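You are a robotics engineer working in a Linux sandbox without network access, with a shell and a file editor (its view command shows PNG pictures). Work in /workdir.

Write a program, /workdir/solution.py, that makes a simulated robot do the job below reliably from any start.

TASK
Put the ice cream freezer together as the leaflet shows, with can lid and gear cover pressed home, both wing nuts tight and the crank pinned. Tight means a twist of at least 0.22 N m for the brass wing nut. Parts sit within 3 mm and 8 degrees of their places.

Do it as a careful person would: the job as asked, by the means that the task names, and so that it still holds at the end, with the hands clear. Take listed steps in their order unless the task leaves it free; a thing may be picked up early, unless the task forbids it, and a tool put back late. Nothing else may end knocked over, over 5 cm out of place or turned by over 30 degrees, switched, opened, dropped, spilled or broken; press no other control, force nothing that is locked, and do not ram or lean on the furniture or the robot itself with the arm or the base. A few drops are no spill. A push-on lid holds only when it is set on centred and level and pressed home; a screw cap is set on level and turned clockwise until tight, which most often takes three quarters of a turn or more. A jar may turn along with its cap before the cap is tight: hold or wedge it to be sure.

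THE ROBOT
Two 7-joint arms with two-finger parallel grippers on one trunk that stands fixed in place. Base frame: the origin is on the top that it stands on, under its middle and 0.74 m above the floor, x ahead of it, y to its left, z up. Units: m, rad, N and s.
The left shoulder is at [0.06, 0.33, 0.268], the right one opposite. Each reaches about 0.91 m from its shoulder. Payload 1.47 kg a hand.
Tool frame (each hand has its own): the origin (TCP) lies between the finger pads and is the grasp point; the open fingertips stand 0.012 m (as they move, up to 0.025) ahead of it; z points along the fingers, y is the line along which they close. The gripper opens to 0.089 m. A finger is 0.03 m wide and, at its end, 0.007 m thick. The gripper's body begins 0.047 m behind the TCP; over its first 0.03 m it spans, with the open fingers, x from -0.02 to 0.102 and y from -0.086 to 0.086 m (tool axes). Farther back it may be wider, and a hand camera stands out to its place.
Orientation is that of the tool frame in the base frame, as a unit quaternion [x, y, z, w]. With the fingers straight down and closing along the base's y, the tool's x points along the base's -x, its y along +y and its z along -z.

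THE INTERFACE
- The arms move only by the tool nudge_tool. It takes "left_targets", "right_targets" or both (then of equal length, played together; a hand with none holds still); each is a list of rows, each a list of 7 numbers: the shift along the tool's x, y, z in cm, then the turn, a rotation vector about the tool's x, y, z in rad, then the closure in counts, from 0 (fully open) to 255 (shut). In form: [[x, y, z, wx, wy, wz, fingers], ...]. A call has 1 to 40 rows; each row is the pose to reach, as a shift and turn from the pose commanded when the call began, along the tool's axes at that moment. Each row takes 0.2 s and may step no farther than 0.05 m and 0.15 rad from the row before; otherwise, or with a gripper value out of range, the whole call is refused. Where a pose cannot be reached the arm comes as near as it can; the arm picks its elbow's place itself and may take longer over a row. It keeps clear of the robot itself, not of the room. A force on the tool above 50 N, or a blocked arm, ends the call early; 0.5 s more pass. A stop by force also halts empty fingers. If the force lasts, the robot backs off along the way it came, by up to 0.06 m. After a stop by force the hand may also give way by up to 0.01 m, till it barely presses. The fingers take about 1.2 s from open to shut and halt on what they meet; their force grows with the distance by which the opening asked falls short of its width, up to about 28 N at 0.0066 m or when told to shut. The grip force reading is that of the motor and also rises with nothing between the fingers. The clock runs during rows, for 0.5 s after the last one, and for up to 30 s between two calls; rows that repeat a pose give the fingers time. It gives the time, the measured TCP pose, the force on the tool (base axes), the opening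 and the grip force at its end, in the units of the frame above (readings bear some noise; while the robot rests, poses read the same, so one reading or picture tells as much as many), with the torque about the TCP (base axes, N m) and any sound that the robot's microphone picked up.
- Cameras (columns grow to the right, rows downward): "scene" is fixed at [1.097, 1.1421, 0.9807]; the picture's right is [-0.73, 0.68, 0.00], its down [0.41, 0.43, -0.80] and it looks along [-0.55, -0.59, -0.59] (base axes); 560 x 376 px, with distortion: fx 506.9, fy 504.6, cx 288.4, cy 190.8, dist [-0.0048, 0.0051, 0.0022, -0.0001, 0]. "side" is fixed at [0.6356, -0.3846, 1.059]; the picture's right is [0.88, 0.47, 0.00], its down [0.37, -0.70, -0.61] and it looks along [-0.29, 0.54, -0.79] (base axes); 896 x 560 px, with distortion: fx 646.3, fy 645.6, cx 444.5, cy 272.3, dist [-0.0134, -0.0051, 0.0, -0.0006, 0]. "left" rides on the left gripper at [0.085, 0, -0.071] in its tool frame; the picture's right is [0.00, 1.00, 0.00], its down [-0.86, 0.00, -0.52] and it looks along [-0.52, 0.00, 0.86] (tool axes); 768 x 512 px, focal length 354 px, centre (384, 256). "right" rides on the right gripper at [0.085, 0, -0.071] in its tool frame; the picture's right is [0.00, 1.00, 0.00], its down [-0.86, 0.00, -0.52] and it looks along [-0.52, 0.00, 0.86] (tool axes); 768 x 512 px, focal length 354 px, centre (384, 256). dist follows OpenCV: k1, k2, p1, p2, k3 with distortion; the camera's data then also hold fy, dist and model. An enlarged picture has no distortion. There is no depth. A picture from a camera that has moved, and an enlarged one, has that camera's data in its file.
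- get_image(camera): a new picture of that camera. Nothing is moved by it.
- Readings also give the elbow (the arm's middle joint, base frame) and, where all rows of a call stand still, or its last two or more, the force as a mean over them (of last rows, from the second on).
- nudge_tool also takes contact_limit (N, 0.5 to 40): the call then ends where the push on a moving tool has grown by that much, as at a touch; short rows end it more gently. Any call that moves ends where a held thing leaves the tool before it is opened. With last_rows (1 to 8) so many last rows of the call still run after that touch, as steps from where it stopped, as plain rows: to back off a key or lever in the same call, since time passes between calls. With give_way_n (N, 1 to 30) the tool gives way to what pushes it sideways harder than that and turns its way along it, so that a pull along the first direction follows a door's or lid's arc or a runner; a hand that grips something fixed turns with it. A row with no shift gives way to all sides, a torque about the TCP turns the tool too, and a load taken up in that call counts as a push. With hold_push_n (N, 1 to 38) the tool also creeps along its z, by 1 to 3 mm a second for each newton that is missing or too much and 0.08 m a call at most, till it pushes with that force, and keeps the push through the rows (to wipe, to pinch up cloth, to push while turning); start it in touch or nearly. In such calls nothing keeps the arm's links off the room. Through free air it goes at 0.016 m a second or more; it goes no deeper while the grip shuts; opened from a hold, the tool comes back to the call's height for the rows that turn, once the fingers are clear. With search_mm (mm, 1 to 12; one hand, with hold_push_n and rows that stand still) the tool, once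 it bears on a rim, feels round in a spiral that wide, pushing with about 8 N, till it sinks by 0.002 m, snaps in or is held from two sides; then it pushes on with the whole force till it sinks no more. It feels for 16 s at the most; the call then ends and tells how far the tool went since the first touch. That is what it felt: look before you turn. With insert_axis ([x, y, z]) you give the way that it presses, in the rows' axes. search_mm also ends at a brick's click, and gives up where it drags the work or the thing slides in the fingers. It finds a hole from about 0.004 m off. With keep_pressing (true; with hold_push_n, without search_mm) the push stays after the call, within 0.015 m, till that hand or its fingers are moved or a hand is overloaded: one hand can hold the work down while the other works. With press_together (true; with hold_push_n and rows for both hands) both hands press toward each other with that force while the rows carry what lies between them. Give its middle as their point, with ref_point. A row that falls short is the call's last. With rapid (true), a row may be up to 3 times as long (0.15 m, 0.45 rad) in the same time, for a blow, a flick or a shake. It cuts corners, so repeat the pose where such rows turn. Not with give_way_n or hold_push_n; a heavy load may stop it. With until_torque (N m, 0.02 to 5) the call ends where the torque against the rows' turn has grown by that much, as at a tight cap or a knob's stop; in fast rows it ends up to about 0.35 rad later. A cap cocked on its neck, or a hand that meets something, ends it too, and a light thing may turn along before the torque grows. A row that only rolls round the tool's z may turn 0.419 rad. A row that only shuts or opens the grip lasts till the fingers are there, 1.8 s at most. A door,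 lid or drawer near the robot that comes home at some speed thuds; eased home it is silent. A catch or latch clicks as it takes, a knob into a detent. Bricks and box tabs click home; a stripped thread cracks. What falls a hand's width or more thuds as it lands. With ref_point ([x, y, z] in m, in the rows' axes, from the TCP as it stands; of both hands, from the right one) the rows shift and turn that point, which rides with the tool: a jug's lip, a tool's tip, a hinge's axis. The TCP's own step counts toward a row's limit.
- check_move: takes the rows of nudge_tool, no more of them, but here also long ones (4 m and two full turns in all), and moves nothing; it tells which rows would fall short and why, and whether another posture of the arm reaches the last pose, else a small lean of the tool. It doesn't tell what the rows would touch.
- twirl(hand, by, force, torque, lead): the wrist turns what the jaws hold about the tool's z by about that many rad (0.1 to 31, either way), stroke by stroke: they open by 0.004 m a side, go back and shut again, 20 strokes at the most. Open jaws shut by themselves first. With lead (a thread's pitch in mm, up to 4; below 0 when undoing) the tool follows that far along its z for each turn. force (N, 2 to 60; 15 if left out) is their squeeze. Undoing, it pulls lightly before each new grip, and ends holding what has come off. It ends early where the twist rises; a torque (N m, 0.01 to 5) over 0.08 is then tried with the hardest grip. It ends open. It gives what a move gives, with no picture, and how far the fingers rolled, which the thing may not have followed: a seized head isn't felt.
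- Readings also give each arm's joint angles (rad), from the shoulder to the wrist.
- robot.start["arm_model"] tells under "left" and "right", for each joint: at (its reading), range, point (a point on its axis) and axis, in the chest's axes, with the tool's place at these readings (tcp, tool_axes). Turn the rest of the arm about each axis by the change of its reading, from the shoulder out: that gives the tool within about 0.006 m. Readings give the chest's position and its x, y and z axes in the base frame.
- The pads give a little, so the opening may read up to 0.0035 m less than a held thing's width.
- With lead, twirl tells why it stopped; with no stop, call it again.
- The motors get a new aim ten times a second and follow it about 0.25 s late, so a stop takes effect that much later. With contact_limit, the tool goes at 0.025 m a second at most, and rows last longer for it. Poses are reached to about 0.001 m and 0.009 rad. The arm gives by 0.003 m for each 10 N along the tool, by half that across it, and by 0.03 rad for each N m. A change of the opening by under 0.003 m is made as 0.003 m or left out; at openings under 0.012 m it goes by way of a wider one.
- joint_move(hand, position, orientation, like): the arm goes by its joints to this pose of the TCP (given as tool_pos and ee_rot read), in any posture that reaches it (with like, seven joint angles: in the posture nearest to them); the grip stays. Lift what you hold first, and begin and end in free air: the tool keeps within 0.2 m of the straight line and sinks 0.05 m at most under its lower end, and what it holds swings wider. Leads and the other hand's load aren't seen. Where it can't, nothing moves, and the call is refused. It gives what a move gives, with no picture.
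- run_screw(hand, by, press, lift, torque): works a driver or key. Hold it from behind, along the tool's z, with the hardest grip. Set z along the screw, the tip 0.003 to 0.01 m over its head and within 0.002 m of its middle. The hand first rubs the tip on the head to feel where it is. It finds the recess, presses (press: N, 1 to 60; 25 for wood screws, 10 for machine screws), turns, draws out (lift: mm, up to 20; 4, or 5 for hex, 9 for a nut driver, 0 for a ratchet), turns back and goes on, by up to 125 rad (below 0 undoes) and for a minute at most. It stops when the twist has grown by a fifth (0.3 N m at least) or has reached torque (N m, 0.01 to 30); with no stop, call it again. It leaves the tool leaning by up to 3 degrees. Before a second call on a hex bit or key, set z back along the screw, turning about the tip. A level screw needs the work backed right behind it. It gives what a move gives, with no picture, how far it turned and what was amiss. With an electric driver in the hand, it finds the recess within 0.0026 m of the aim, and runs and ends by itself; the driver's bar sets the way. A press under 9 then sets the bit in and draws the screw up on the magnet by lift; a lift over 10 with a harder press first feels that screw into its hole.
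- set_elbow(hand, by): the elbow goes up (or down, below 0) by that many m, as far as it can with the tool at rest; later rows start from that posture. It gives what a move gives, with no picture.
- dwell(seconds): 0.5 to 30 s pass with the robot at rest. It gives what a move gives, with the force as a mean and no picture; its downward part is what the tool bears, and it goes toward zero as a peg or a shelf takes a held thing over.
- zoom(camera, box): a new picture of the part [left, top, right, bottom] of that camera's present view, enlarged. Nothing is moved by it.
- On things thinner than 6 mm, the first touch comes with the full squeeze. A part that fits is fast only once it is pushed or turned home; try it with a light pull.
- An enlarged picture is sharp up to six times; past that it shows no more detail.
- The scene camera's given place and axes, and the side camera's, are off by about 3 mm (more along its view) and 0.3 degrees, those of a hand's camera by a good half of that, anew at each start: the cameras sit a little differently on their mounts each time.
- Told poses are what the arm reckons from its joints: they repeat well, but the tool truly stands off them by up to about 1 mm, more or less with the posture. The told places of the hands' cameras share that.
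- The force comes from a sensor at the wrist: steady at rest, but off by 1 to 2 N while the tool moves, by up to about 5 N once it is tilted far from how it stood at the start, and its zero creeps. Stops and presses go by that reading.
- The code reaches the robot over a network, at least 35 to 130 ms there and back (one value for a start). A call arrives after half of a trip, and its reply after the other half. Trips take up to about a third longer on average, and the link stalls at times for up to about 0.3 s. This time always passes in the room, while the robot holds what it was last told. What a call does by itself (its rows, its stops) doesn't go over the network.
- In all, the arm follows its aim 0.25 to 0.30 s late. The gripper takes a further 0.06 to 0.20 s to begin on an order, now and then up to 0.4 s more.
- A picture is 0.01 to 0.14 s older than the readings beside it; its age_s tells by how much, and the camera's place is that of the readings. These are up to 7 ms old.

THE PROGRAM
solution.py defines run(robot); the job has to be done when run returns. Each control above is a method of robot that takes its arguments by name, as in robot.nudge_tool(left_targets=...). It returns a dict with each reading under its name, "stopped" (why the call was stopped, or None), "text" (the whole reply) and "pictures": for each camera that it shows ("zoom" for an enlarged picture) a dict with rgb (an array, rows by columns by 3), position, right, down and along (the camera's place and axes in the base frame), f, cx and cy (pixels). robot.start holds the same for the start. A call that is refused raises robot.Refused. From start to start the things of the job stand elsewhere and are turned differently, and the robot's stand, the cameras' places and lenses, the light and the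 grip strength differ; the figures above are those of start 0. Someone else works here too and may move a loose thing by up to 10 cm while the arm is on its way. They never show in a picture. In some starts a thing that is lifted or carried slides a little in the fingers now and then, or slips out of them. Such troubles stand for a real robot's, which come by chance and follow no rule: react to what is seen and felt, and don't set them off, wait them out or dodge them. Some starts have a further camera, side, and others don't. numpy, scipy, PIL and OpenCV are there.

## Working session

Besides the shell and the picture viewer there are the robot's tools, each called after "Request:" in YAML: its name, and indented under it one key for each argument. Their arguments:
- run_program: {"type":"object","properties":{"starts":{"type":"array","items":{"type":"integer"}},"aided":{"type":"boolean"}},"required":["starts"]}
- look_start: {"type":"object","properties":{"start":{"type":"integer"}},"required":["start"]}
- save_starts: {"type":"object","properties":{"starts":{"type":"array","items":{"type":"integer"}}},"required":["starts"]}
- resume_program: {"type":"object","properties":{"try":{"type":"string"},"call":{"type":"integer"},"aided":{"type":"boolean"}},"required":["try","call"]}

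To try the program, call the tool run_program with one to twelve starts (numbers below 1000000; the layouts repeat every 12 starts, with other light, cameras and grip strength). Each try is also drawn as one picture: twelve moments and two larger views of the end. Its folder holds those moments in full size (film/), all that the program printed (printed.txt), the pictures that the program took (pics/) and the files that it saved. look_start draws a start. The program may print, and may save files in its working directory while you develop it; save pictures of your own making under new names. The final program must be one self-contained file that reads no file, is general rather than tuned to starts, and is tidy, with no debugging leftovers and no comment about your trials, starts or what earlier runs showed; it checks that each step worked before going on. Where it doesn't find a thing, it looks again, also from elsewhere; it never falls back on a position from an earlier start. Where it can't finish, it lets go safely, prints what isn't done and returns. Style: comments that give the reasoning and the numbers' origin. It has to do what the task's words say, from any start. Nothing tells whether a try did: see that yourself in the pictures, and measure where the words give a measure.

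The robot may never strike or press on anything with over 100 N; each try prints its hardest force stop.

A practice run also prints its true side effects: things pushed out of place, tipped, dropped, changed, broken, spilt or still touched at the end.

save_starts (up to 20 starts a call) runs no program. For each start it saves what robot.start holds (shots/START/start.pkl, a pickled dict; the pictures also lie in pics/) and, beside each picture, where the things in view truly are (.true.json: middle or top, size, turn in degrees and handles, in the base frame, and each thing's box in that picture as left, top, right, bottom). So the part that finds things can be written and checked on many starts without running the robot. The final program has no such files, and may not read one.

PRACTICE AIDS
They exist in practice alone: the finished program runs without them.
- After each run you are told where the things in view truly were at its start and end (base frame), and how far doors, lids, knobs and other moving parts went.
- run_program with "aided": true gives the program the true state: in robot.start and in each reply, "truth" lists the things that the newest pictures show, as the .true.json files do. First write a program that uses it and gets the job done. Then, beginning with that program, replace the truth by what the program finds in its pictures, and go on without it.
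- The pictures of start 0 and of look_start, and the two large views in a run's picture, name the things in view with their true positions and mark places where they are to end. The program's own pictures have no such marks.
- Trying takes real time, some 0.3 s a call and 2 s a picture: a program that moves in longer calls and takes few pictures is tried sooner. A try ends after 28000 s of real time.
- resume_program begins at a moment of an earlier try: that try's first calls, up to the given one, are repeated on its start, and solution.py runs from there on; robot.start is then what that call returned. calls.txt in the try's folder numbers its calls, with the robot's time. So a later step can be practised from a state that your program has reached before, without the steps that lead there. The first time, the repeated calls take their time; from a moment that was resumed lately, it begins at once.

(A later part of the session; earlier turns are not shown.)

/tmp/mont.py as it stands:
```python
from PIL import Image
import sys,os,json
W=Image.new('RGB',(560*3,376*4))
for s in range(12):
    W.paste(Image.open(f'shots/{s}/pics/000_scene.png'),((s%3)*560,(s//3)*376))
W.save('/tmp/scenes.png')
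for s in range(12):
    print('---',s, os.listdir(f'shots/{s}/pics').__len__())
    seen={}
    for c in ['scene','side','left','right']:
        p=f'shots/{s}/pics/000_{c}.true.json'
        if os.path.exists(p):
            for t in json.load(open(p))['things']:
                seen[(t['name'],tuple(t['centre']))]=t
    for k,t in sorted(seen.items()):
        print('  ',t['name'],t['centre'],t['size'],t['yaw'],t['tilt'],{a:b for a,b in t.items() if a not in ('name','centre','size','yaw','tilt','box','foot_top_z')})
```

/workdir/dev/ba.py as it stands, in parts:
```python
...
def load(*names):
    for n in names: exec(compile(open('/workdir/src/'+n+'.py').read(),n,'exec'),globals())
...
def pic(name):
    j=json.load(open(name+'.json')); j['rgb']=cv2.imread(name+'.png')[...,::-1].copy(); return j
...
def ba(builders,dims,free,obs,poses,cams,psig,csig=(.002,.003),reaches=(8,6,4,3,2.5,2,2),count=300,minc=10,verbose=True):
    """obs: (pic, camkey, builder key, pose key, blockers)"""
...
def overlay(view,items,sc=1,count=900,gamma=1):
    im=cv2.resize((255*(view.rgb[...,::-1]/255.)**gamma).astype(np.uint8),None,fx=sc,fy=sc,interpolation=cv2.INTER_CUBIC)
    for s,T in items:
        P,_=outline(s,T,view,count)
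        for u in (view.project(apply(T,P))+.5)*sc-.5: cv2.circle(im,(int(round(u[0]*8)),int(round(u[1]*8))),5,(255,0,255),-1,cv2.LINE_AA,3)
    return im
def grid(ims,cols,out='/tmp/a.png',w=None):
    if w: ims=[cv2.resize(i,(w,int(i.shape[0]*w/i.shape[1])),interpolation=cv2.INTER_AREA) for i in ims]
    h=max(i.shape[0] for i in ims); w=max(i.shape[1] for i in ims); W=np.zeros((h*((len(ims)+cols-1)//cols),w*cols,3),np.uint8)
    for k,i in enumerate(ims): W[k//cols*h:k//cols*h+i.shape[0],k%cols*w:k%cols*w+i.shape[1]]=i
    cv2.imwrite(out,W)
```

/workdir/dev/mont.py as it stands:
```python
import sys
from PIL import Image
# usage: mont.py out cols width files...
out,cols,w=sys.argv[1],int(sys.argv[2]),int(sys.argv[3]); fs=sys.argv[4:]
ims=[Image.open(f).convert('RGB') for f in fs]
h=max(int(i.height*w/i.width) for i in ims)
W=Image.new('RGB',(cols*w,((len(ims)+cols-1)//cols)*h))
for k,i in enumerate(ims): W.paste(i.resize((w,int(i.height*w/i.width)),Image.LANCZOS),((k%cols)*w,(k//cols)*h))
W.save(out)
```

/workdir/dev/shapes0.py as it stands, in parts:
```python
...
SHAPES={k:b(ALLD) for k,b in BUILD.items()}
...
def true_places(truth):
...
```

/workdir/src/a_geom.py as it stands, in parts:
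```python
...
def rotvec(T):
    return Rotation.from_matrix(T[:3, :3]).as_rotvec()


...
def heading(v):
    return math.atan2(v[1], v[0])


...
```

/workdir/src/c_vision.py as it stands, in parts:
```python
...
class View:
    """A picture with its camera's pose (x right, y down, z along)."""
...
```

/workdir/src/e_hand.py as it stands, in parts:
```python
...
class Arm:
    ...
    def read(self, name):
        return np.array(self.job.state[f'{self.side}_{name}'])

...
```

View /tmp/a.png

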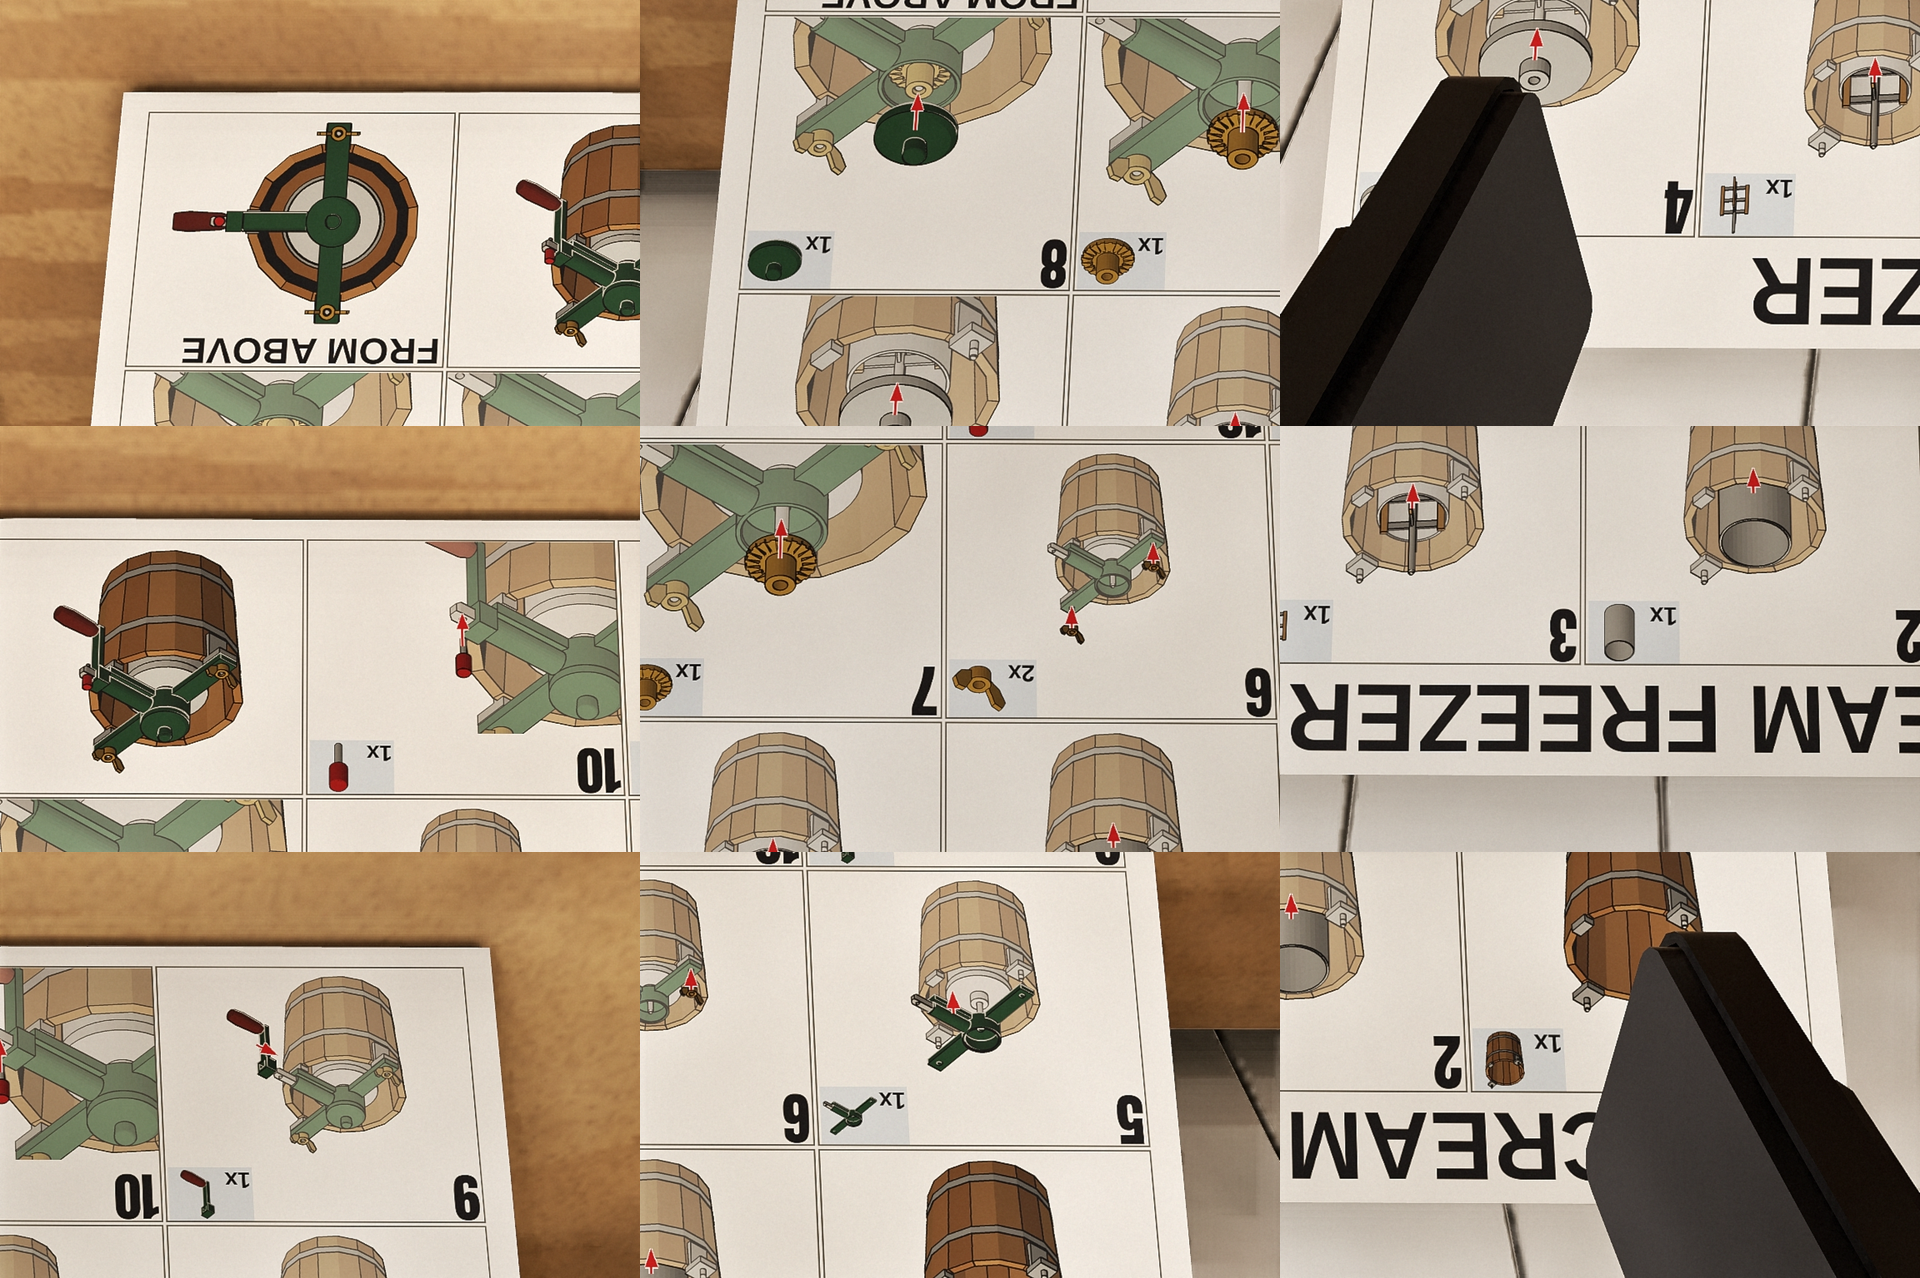

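View /tmp/b.png

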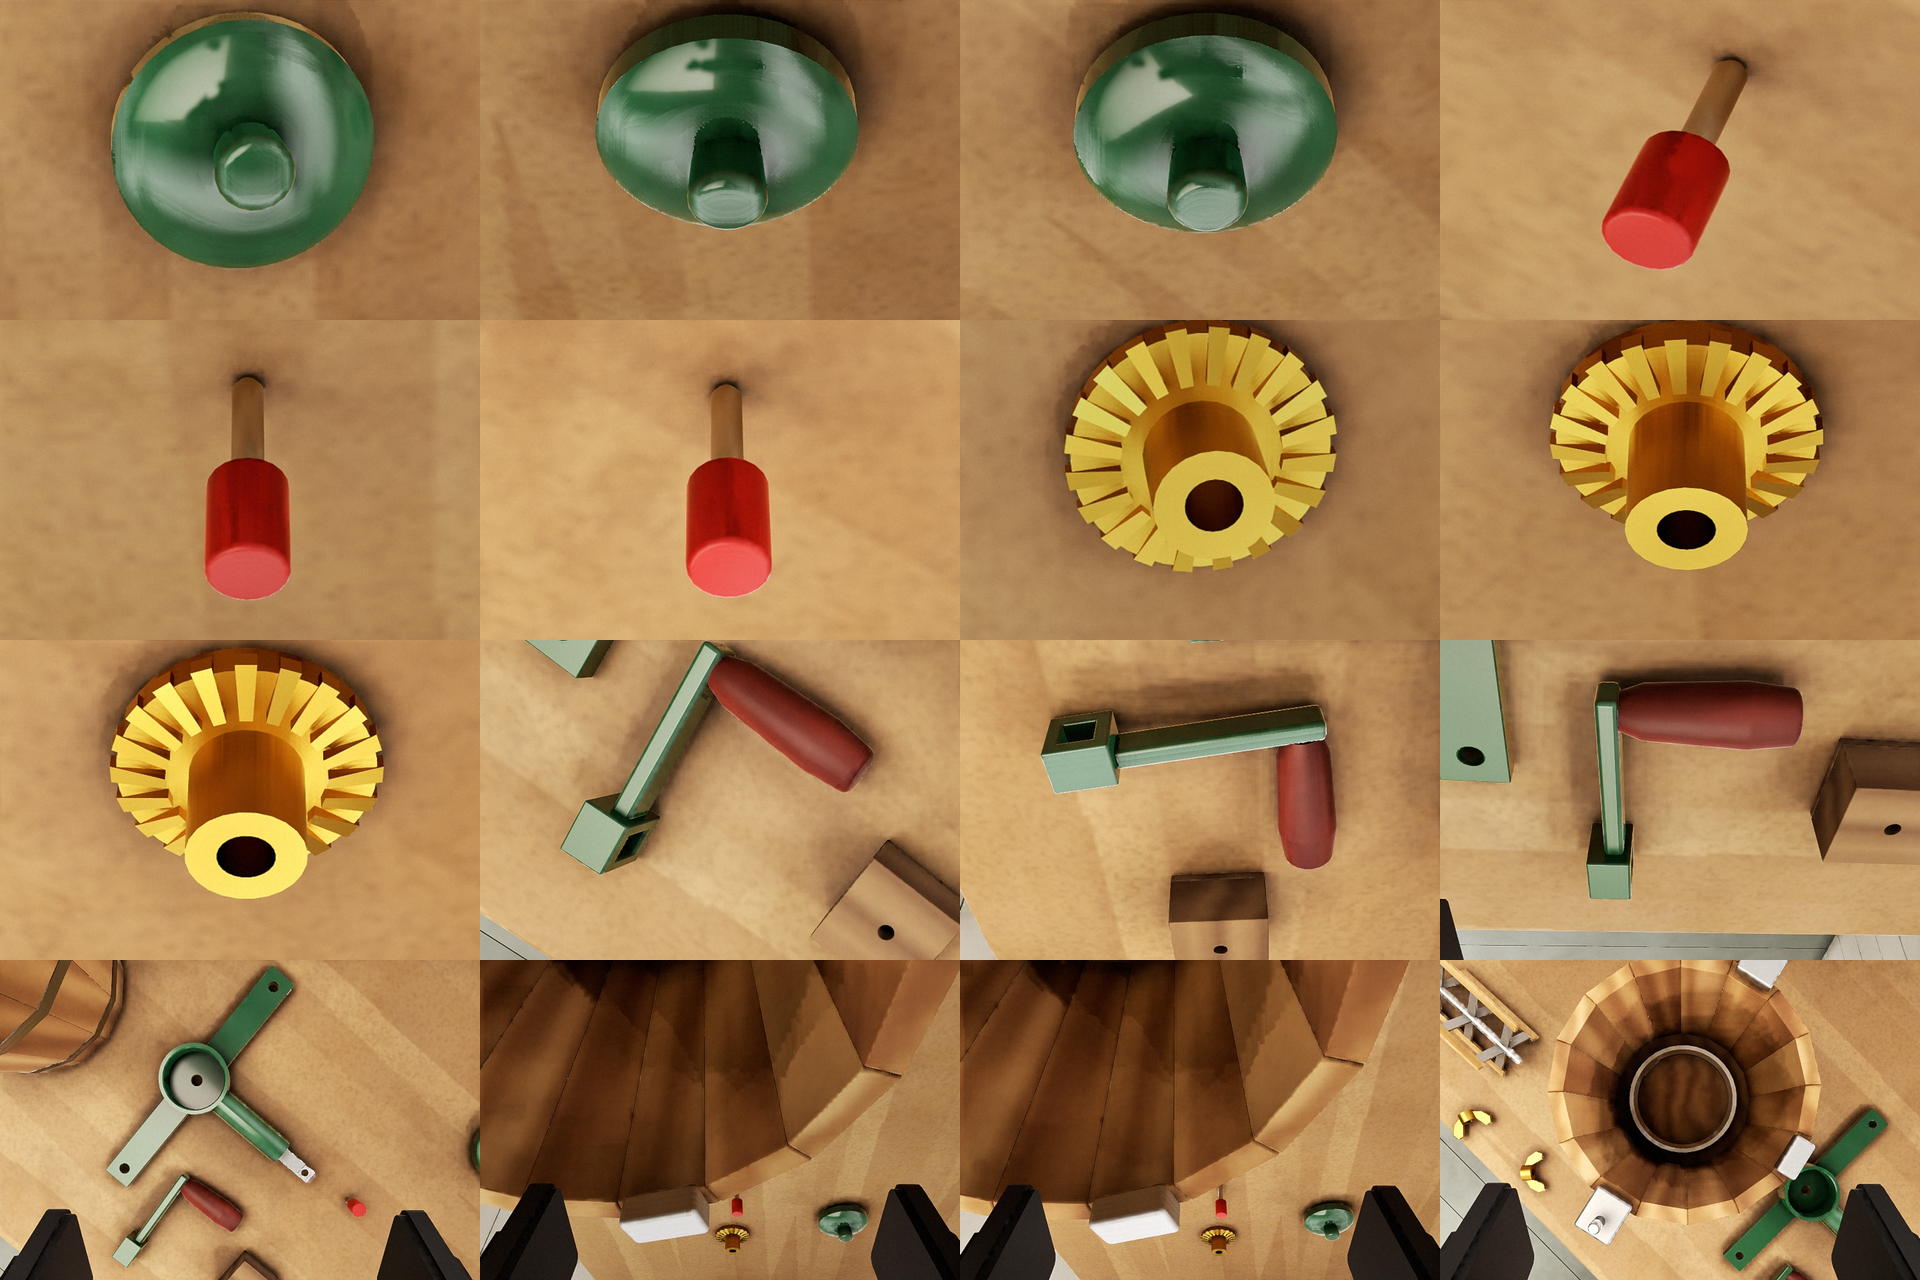

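View /tmp/c.png

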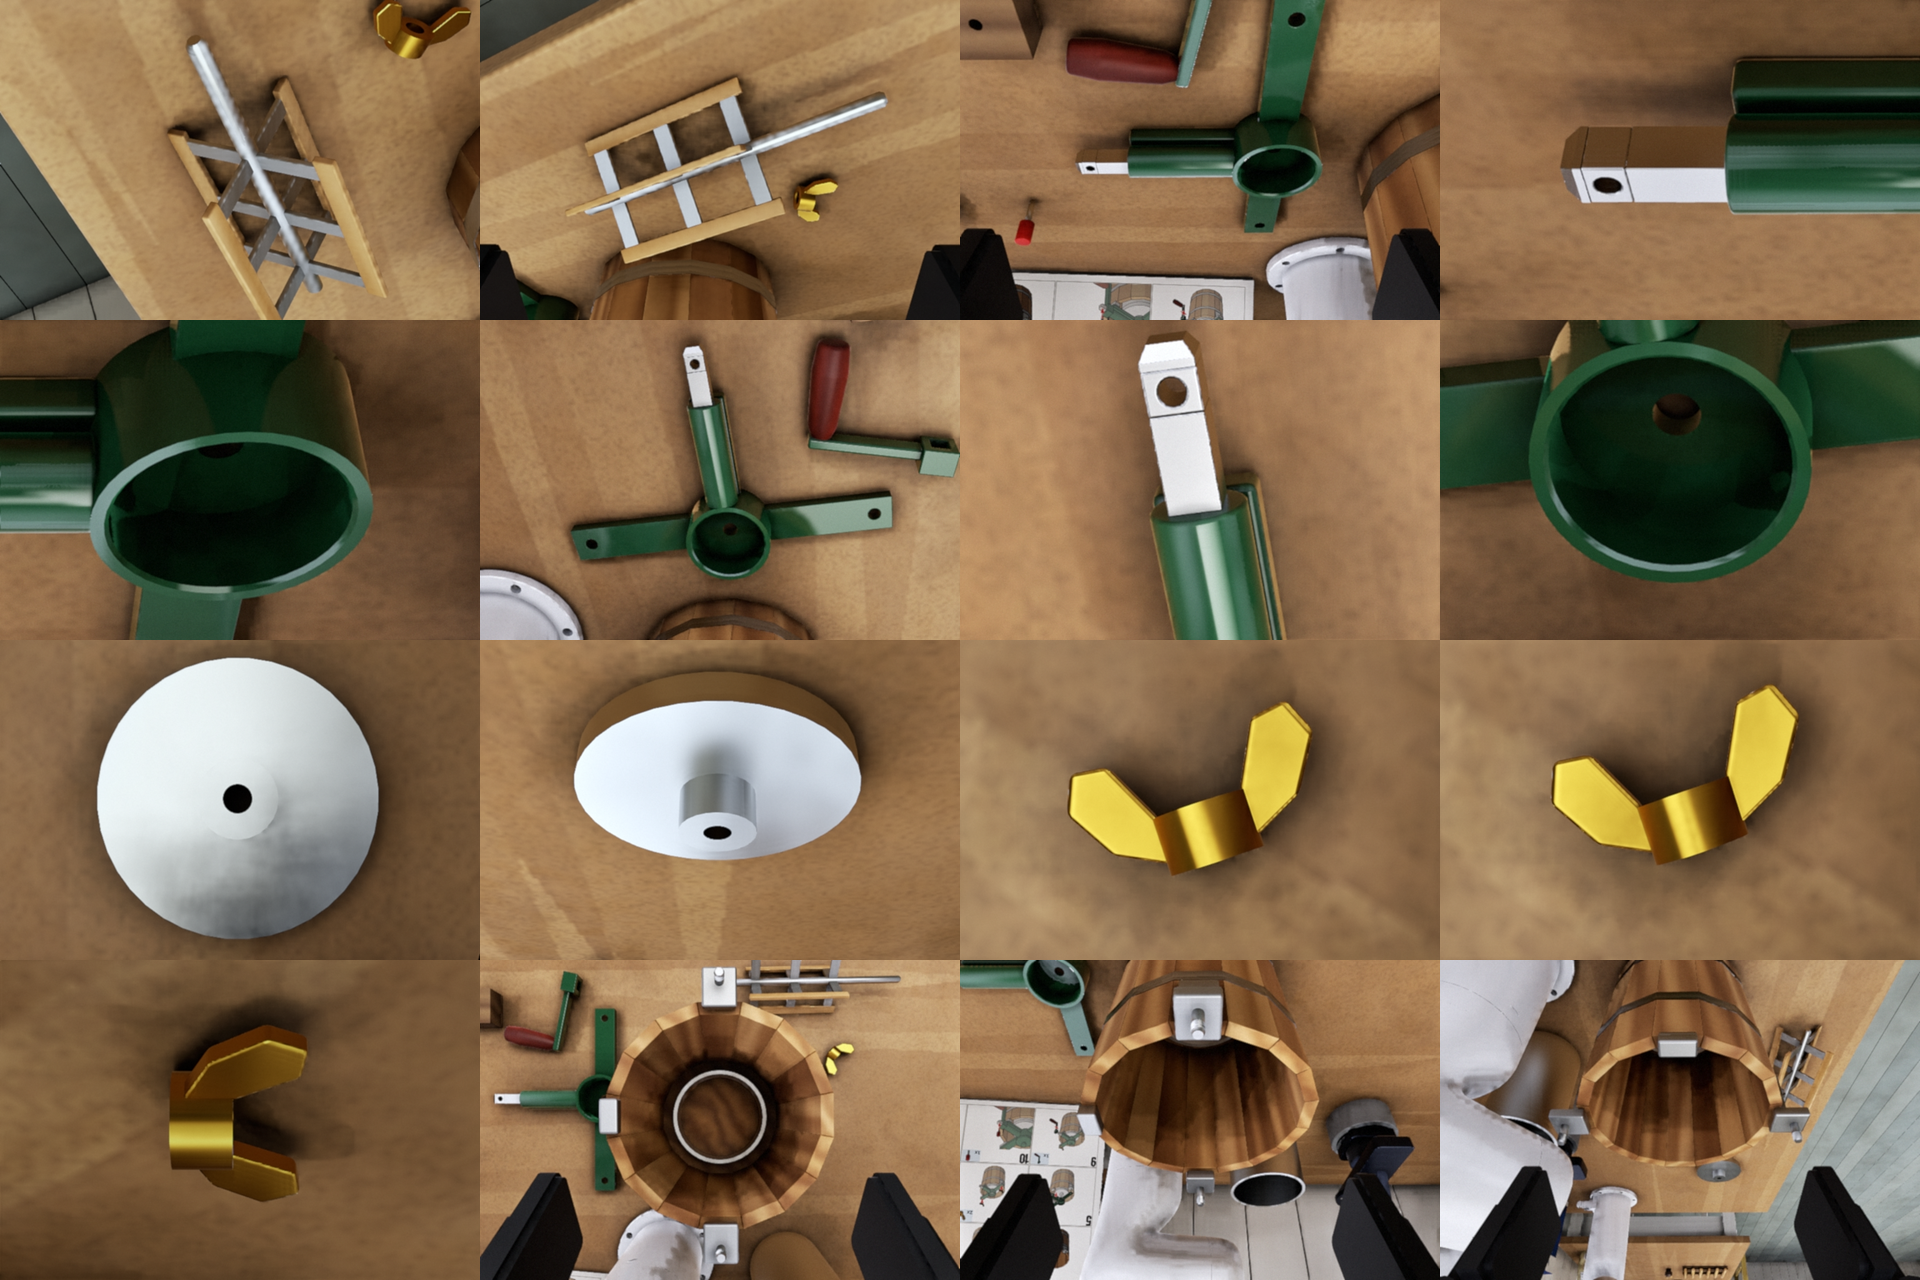

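```bash
cd /workdir; cat > dev/f1.py <<'EOF'
exec(open('/workdir/dev/ba.py').read())
exec(open('/workdir/dev/shapes0.py').read())
def truth_of(s):
    T={}
    for f in glob.glob(f'/workdir/shots/{s}/pics/*.true.json'):
        for t in json.load(open(f))['things']: T[(t['name'],tuple(t['centre']))]=t
    return list(T.values())
EOF
cat > /tmp/t.py <<'EOF'
exec(open('/workdir/dev/f1.py').read())
P=true_places(truth_of(9)); R='runs/003_start9/'
names=dict(cover='gear_cover',pin='crank_pin',gear='bevel_gear',crank='freezer_crank')
ims=[]
for k,n in names.items():
    vs=[View(pic(R+f'{n}_{i}')) for i in range(3)]
    for v in vs:
        T,q=fit(SHAPES[k],P[k],[v],(.002,.002,.0005,.02,.02,.04))
        print(k,q,(T[:3,3]-P[k][:3,3])*1000,rotvec(T@inv(P[k])))
        ims.append(overlay(v,[(SHAPES[k],T)],count=300))
grid(ims,3,w=660)
EOF
python3 /tmp/t.py
```

```text
cover 0.7791164658634538 [-2.13   1.738  0.284] [ 0.008 -0.002 -0.004]
cover 0.6125541125541125 [-1.651  2.081 -0.003] [-0.004  0.006 -0.005]
cover 0.6350210970464135 [-0.508  2.71   0.01 ] [0.004 0.009 0.002]
pin 0.7085106382978723 [-1.806  4.477 -0.14 ] [-0.003 -0.013 -0.001]
pin 0.7600896860986547 [-1.639  1.266  0.073] [0.006 0.    0.003]
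pin 0.7022727272727273 [-0.293  2.735  0.127] [0.002 0.004 0.007]
gear 0.2302158273381295 [-2.326  2.463 -0.003] [ 0.005  0.019 -0.001]
gear 0.36585365853658536 [-3.151  0.773  0.057] [0.002 0.012 0.001]
gear 0.44064748201438847 [-6.128  4.429 -0.338] [-0.002 -0.015 -0.001]
crank 0.4117647058823529 [-2.088  1.351 -0.151] [-0.001  0.008 -0.017]
crank 0.35450819672131145 [2.473 0.769 0.474] [-0.006 -0.016  0.027]
crank 0.32671081677704195 [-0.059  4.803 -0.707] [ 0.01   0.001 -0.026]
```

View /tmp/a.png

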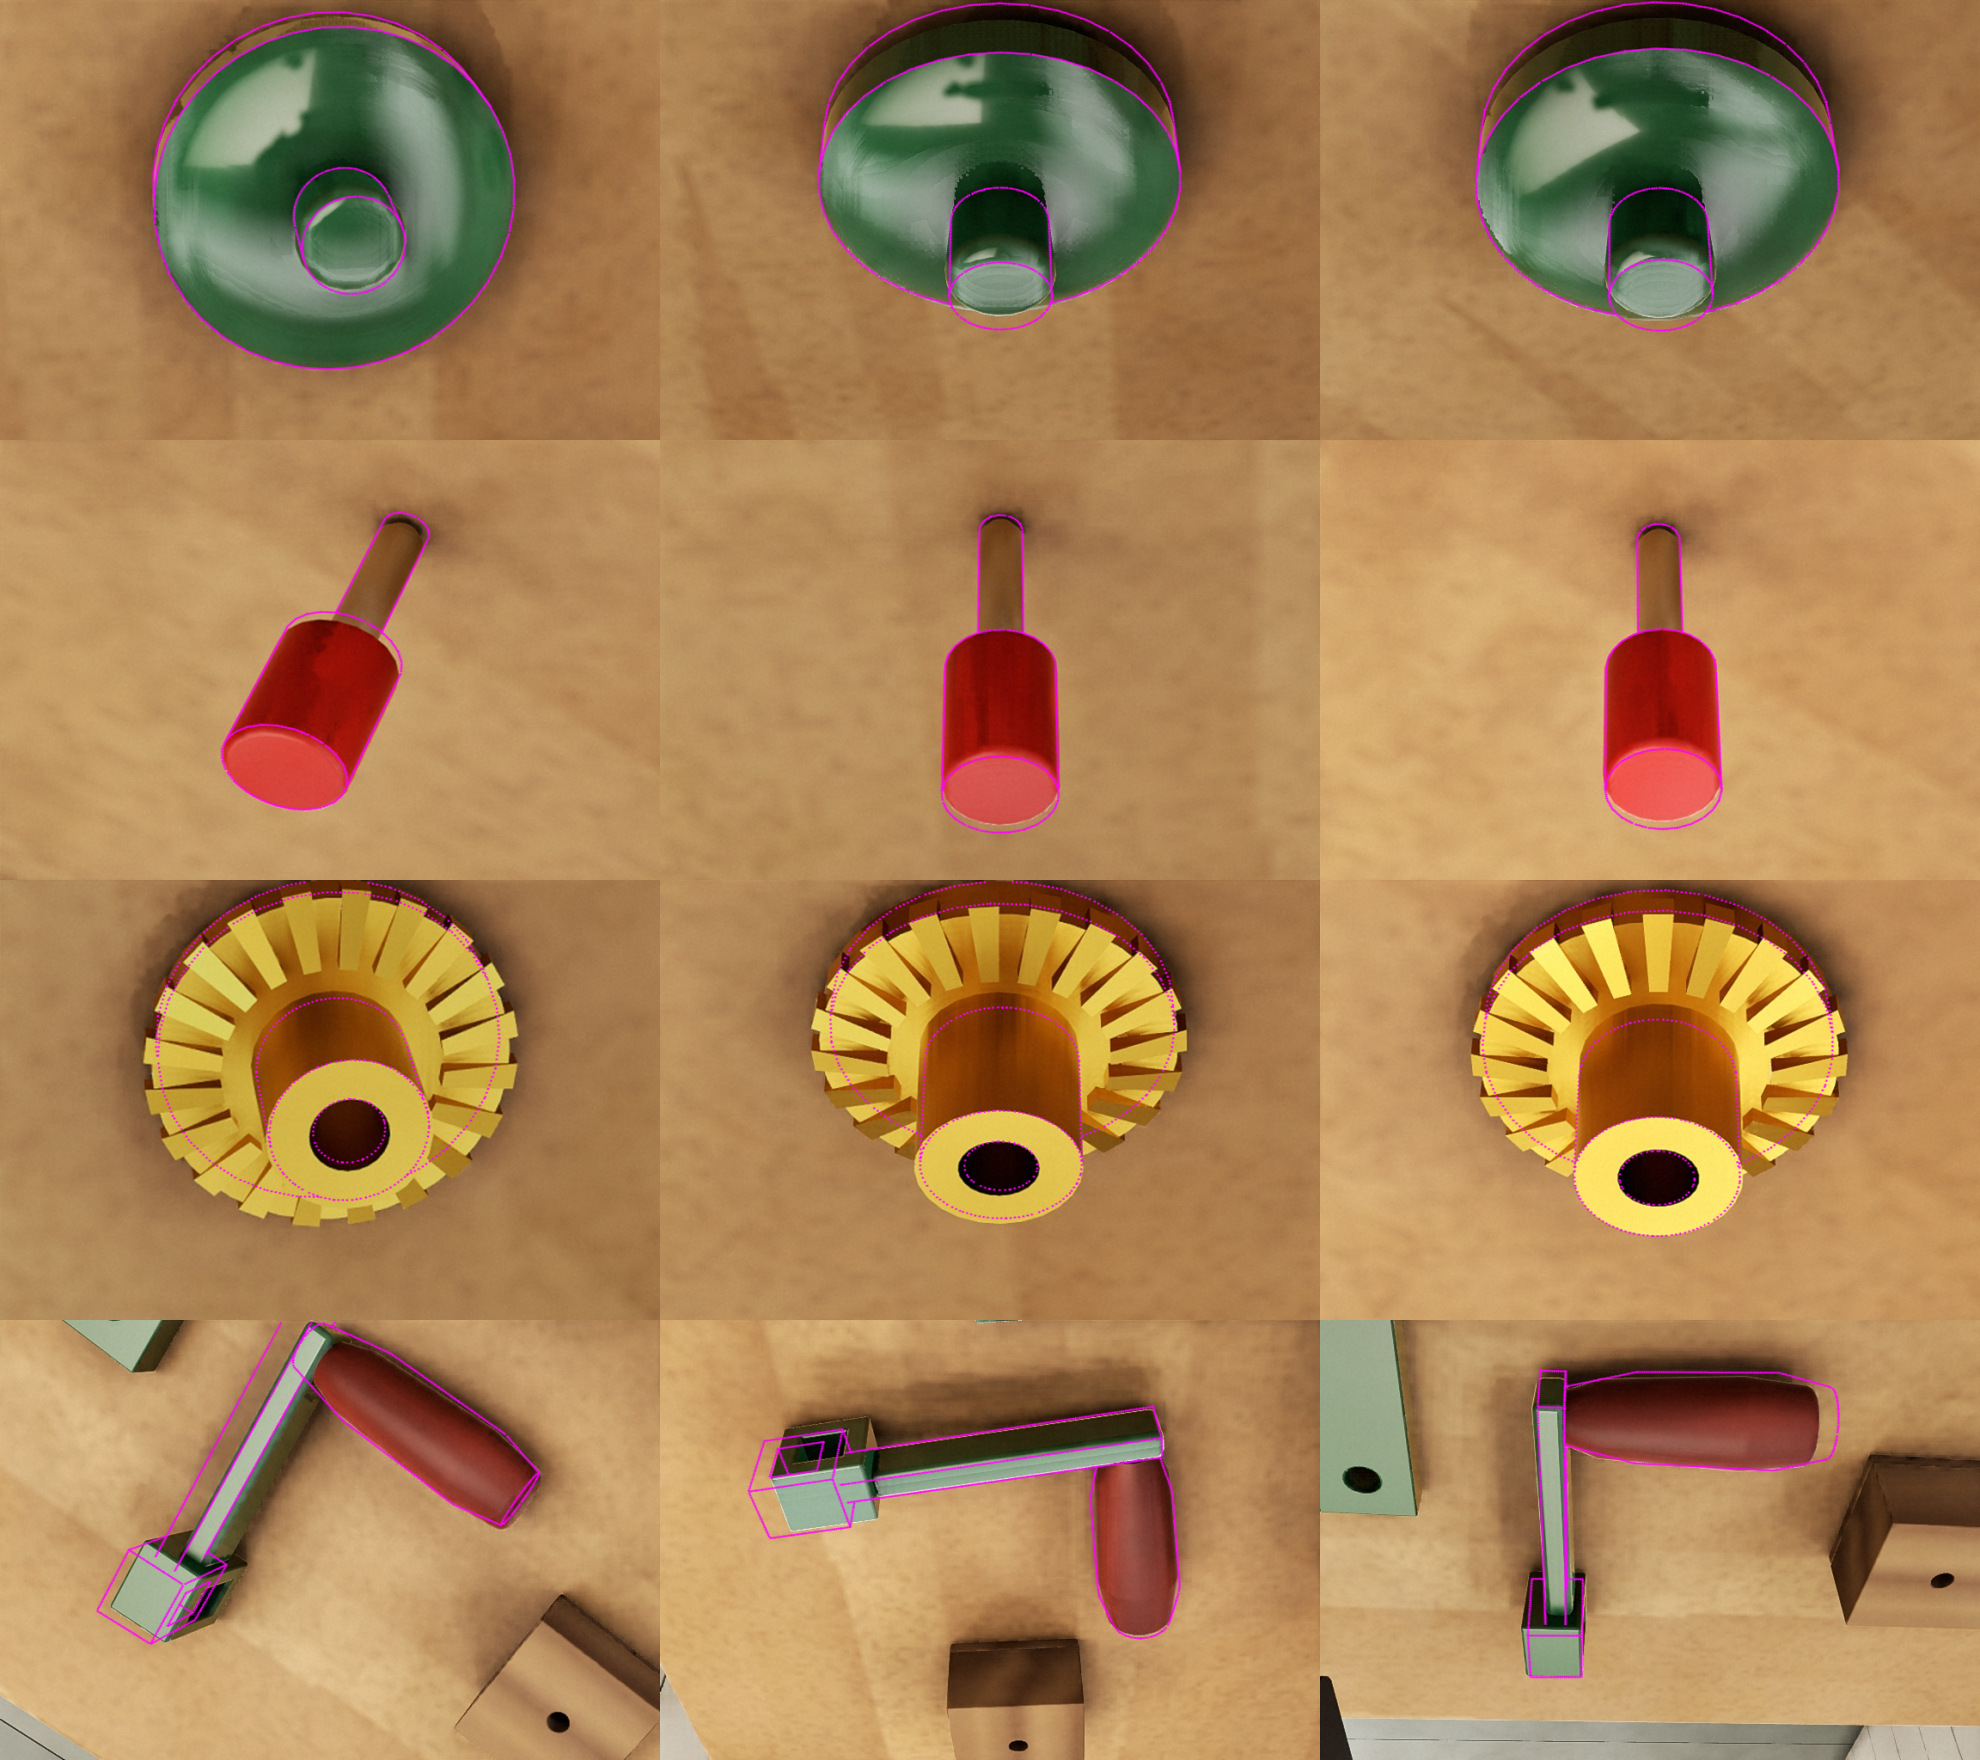

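```bash
cd /workdir; python3 dev/mont.py /tmp/a.png 4 480 shots/{0,1,2,3,4,5,6,7,8,9,10,11}/pics/000_scene.png; python3 dev/mont.py /tmp/b.png 3 640 shots/{0,1,2,3,4,5,6,7,8,9,10,11}/pics/000_side.png; cat dev/viz.py; cat > /tmp/t.py <<'EOF'
exec(open('/workdir/dev/f1.py').read())
for s in range(12):
    t=[]
    for k in (s,s+12): t+=truth_of(k)
    d={}
    for x in t: d[(x['name'],tuple(x['centre']))]=x
    P=true_places(list(d.values()))
    print(s,' '.join(f"{k}({T[0,3]*1000:.0f},{T[1,3]*1000:.0f},{heading(T[:3,2 if k[:3] in('das','nut') else 1 if k=='crank' else 0])/DEG:.0f})" if k in('tub','frame','dasher','crank','nut 1','nut 2','leaflet') else f"{k}({T[0,3]*1000:.0f},{T[1,3]*1000:.0f})" for k,T in sorted(P.items())))
EOF
python3 /tmp/t.py
```

```text
import numpy as np, json, cv2
from scipy.spatial.transform import Rotation as Rot
np.set_printoptions(precision=4,suppress=True,linewidth=170)
class Cam:
    def __init__(s,name):
        s.j=j=json.load(open(name+'.json')); s.img=cv2.imread(name+'.png'); s.c=np.array(j['position']); s.M=np.array([j['right'],j['down'],j['along']]); s.f=j['f']; s.fy=j.get('fy',s.f); s.cx=j['cx']; s.cy=j['cy']
    def pr(s,P):
        q=(np.asarray(P)-s.c)@s.M.T; return np.stack([s.cx+s.f*q[...,0]/q[...,2],s.cy+s.fy*q[...,1]/q[...,2]],-1)
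    def z(s,P): return (np.asarray(P)-s.c)@s.M[2]
    def ray(s,u,v): return np.array([(u-s.cx)/s.f,(v-s.cy)/s.fy,1])@s.M
    def at(s,u,v,z=0):
        r=s.ray(u,v); return s.c+r*(z-s.c[2])/r[2]
    def tool(s,h): st=s.j['state']; return np.array(st[h+'_tool_pos']),Rot.from_quat(st[h+'_ee_rot']).as_matrix()
    def rect(s,o,ex,ey,xr,yr,sc,step=.01,grid=True):
        xs=np.arange(xr[0],xr[1],1/sc); ys=np.arange(yr[0],yr[1],1/sc)
        P=o+xs[None,:,None]*ex+ys[:,None,None]*ey; uv=(s.pr(P)-.5).astype(np.float32)
        im=cv2.remap(s.img,uv[...,0],uv[...,1],cv2.INTER_CUBIC); ov=im.copy()
        if grid:
            for x in np.arange(np.ceil(xr[0]/step),xr[1]/step):
                u=int(round((x*step-xr[0])*sc)); cv2.line(ov,(u,0),(u,len(ys)),(0,255,255) if x%5 else (255,0,255),1); cv2.putText(im,'%g'%round(x*step*1000),(u+1,12),0,.35,(0,0,255)); cv2.putText(ov,'%g'%round(x*step*1000),(u+1,12),0,.35,(0,0,255))
            for y in np.arange(np.ceil(yr[0]/step),yr[1]/step):
                v=int(round((y*step-yr[0])*sc)); cv2.line(ov,(0,v),(len(xs),v),(0,255,255) if y%5 else (255,0,255),1); cv2.putText(im,'%g'%round(y*step*1000),(1,v-1),0,.35,(0,0,255)); cv2.putText(ov,'%g'%round(y*step*1000),(1,v-1),0,.35,(0,0,255))
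        return cv2.addWeighted(im,.7,ov,.3,0)
0 block(382,570) can(42,171) cover(186,696) crank(417,451,78) dasher(409,241,-89) frame(265,410,0) gear(390,649) lid(333,-172) nut 1(329,115,-129) nut 2(492,412,-169) pin(186,603) tub(242,261,0)
1 can(201,135) cover(401,724) crank(431,524,100) dasher(383,140,-110) frame(215,460,0) gear(90,683) leaflet(-25,587,-4) lid(38,156) nut 1(422,225,155) nut 2(417,432,105) pin(175,675) tub(251,315,0)
2 block(382,570) can(205,83) cover(399,644) crank(438,483,97) dasher(367,118,-92) frame(265,410,0) gear(453,343) leaflet(50,636,-19) lid(214,-168) nut 1(440,131,-178) nut 2(479,183,47) pin(149,633) tub(282,266,1)
3 block(382,570) can(239,57) cover(219,668) crank(393,459,105) dasher(367,91,-98) frame(265,410,0) gear(105,596) leaflet(36,638,3) lid(213,-93) nut 1(449,126,-1) nut 2(470,292,176) pin(165,572) tub(275,259,-4)
4 block(382,570) can(52,118) cover(460,479) crank(368,460,81) dasher(362,120,-92) frame(265,410,0) gear(85,567) leaflet(16,613,-6) lid(240,-113) nut 1(414,229,-8) nut 2(471,369,-134) pin(265,645) tub(250,247,-3)
5 can(160,41) cover(235,611) crank(390,469,99) dasher(352,68,-95) frame(262,408,0) gear(107,630) leaflet(8,600,-4) lid(150,-105) nut 1(454,356,-164) nut 2(347,643,45) pin(167,585) tub(269,263,-2)
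6 block(672,206) can(134,143) cover(629,382) crank(612,196,64) dasher(348,-122,-130) frame(444,225,-50) gear(701,127) leaflet(390,472,-45) lid(133,-72) nut 1(495,-106,173) nut 2(431,-178,-142) pin(672,308) tub(388,39,-50)
7 can(165,66) cover(295,648) crank(442,470,87) dasher(354,134,-77) frame(267,398,1) gear(175,640) leaflet(85,683,-7) lid(234,-84) nut 1(446,221,-84) nut 2(421,273,-62) pin(473,339) tub(270,251,0)
8 can(204,60) cover(179,683) crank(341,452,79) dasher(360,109,-74) frame(221,414,-2) gear(273,622) leaflet(25,642,13) lid(108,-117) nut 1(410,435,43) nut 2(459,140,74) pin(419,265) tub(257,237,-3)
9 can(238,233) cover(634,589) crank(701,235,49) dasher(408,-0,-132) frame(548,315,-45) gear(760,518) leaflet(431,589,-45) lid(219,45) nut 1(530,-6,95) nut 2(462,-73,28) pin(670,446) tub(467,173,-42)
10 can(153,36) cover(76,532) crank(382,470,95) dasher(375,106,-109) frame(265,410,0) gear(204,619) leaflet(-4,581,-4) lid(190,-153) nut 1(417,463,5) nut 2(430,308,-64) pin(335,642) tub(270,251,0)
11 block(382,570) can(267,63) cover(282,705) crank(428,437,79) dasher(442,212,-86) frame(265,410,0) gear(131,592) leaflet(21,663,1) lid(289,-128) nut 1(60,139,50) nut 2(465,388,-131) pin(354,674) tub(263,248,-4)
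```

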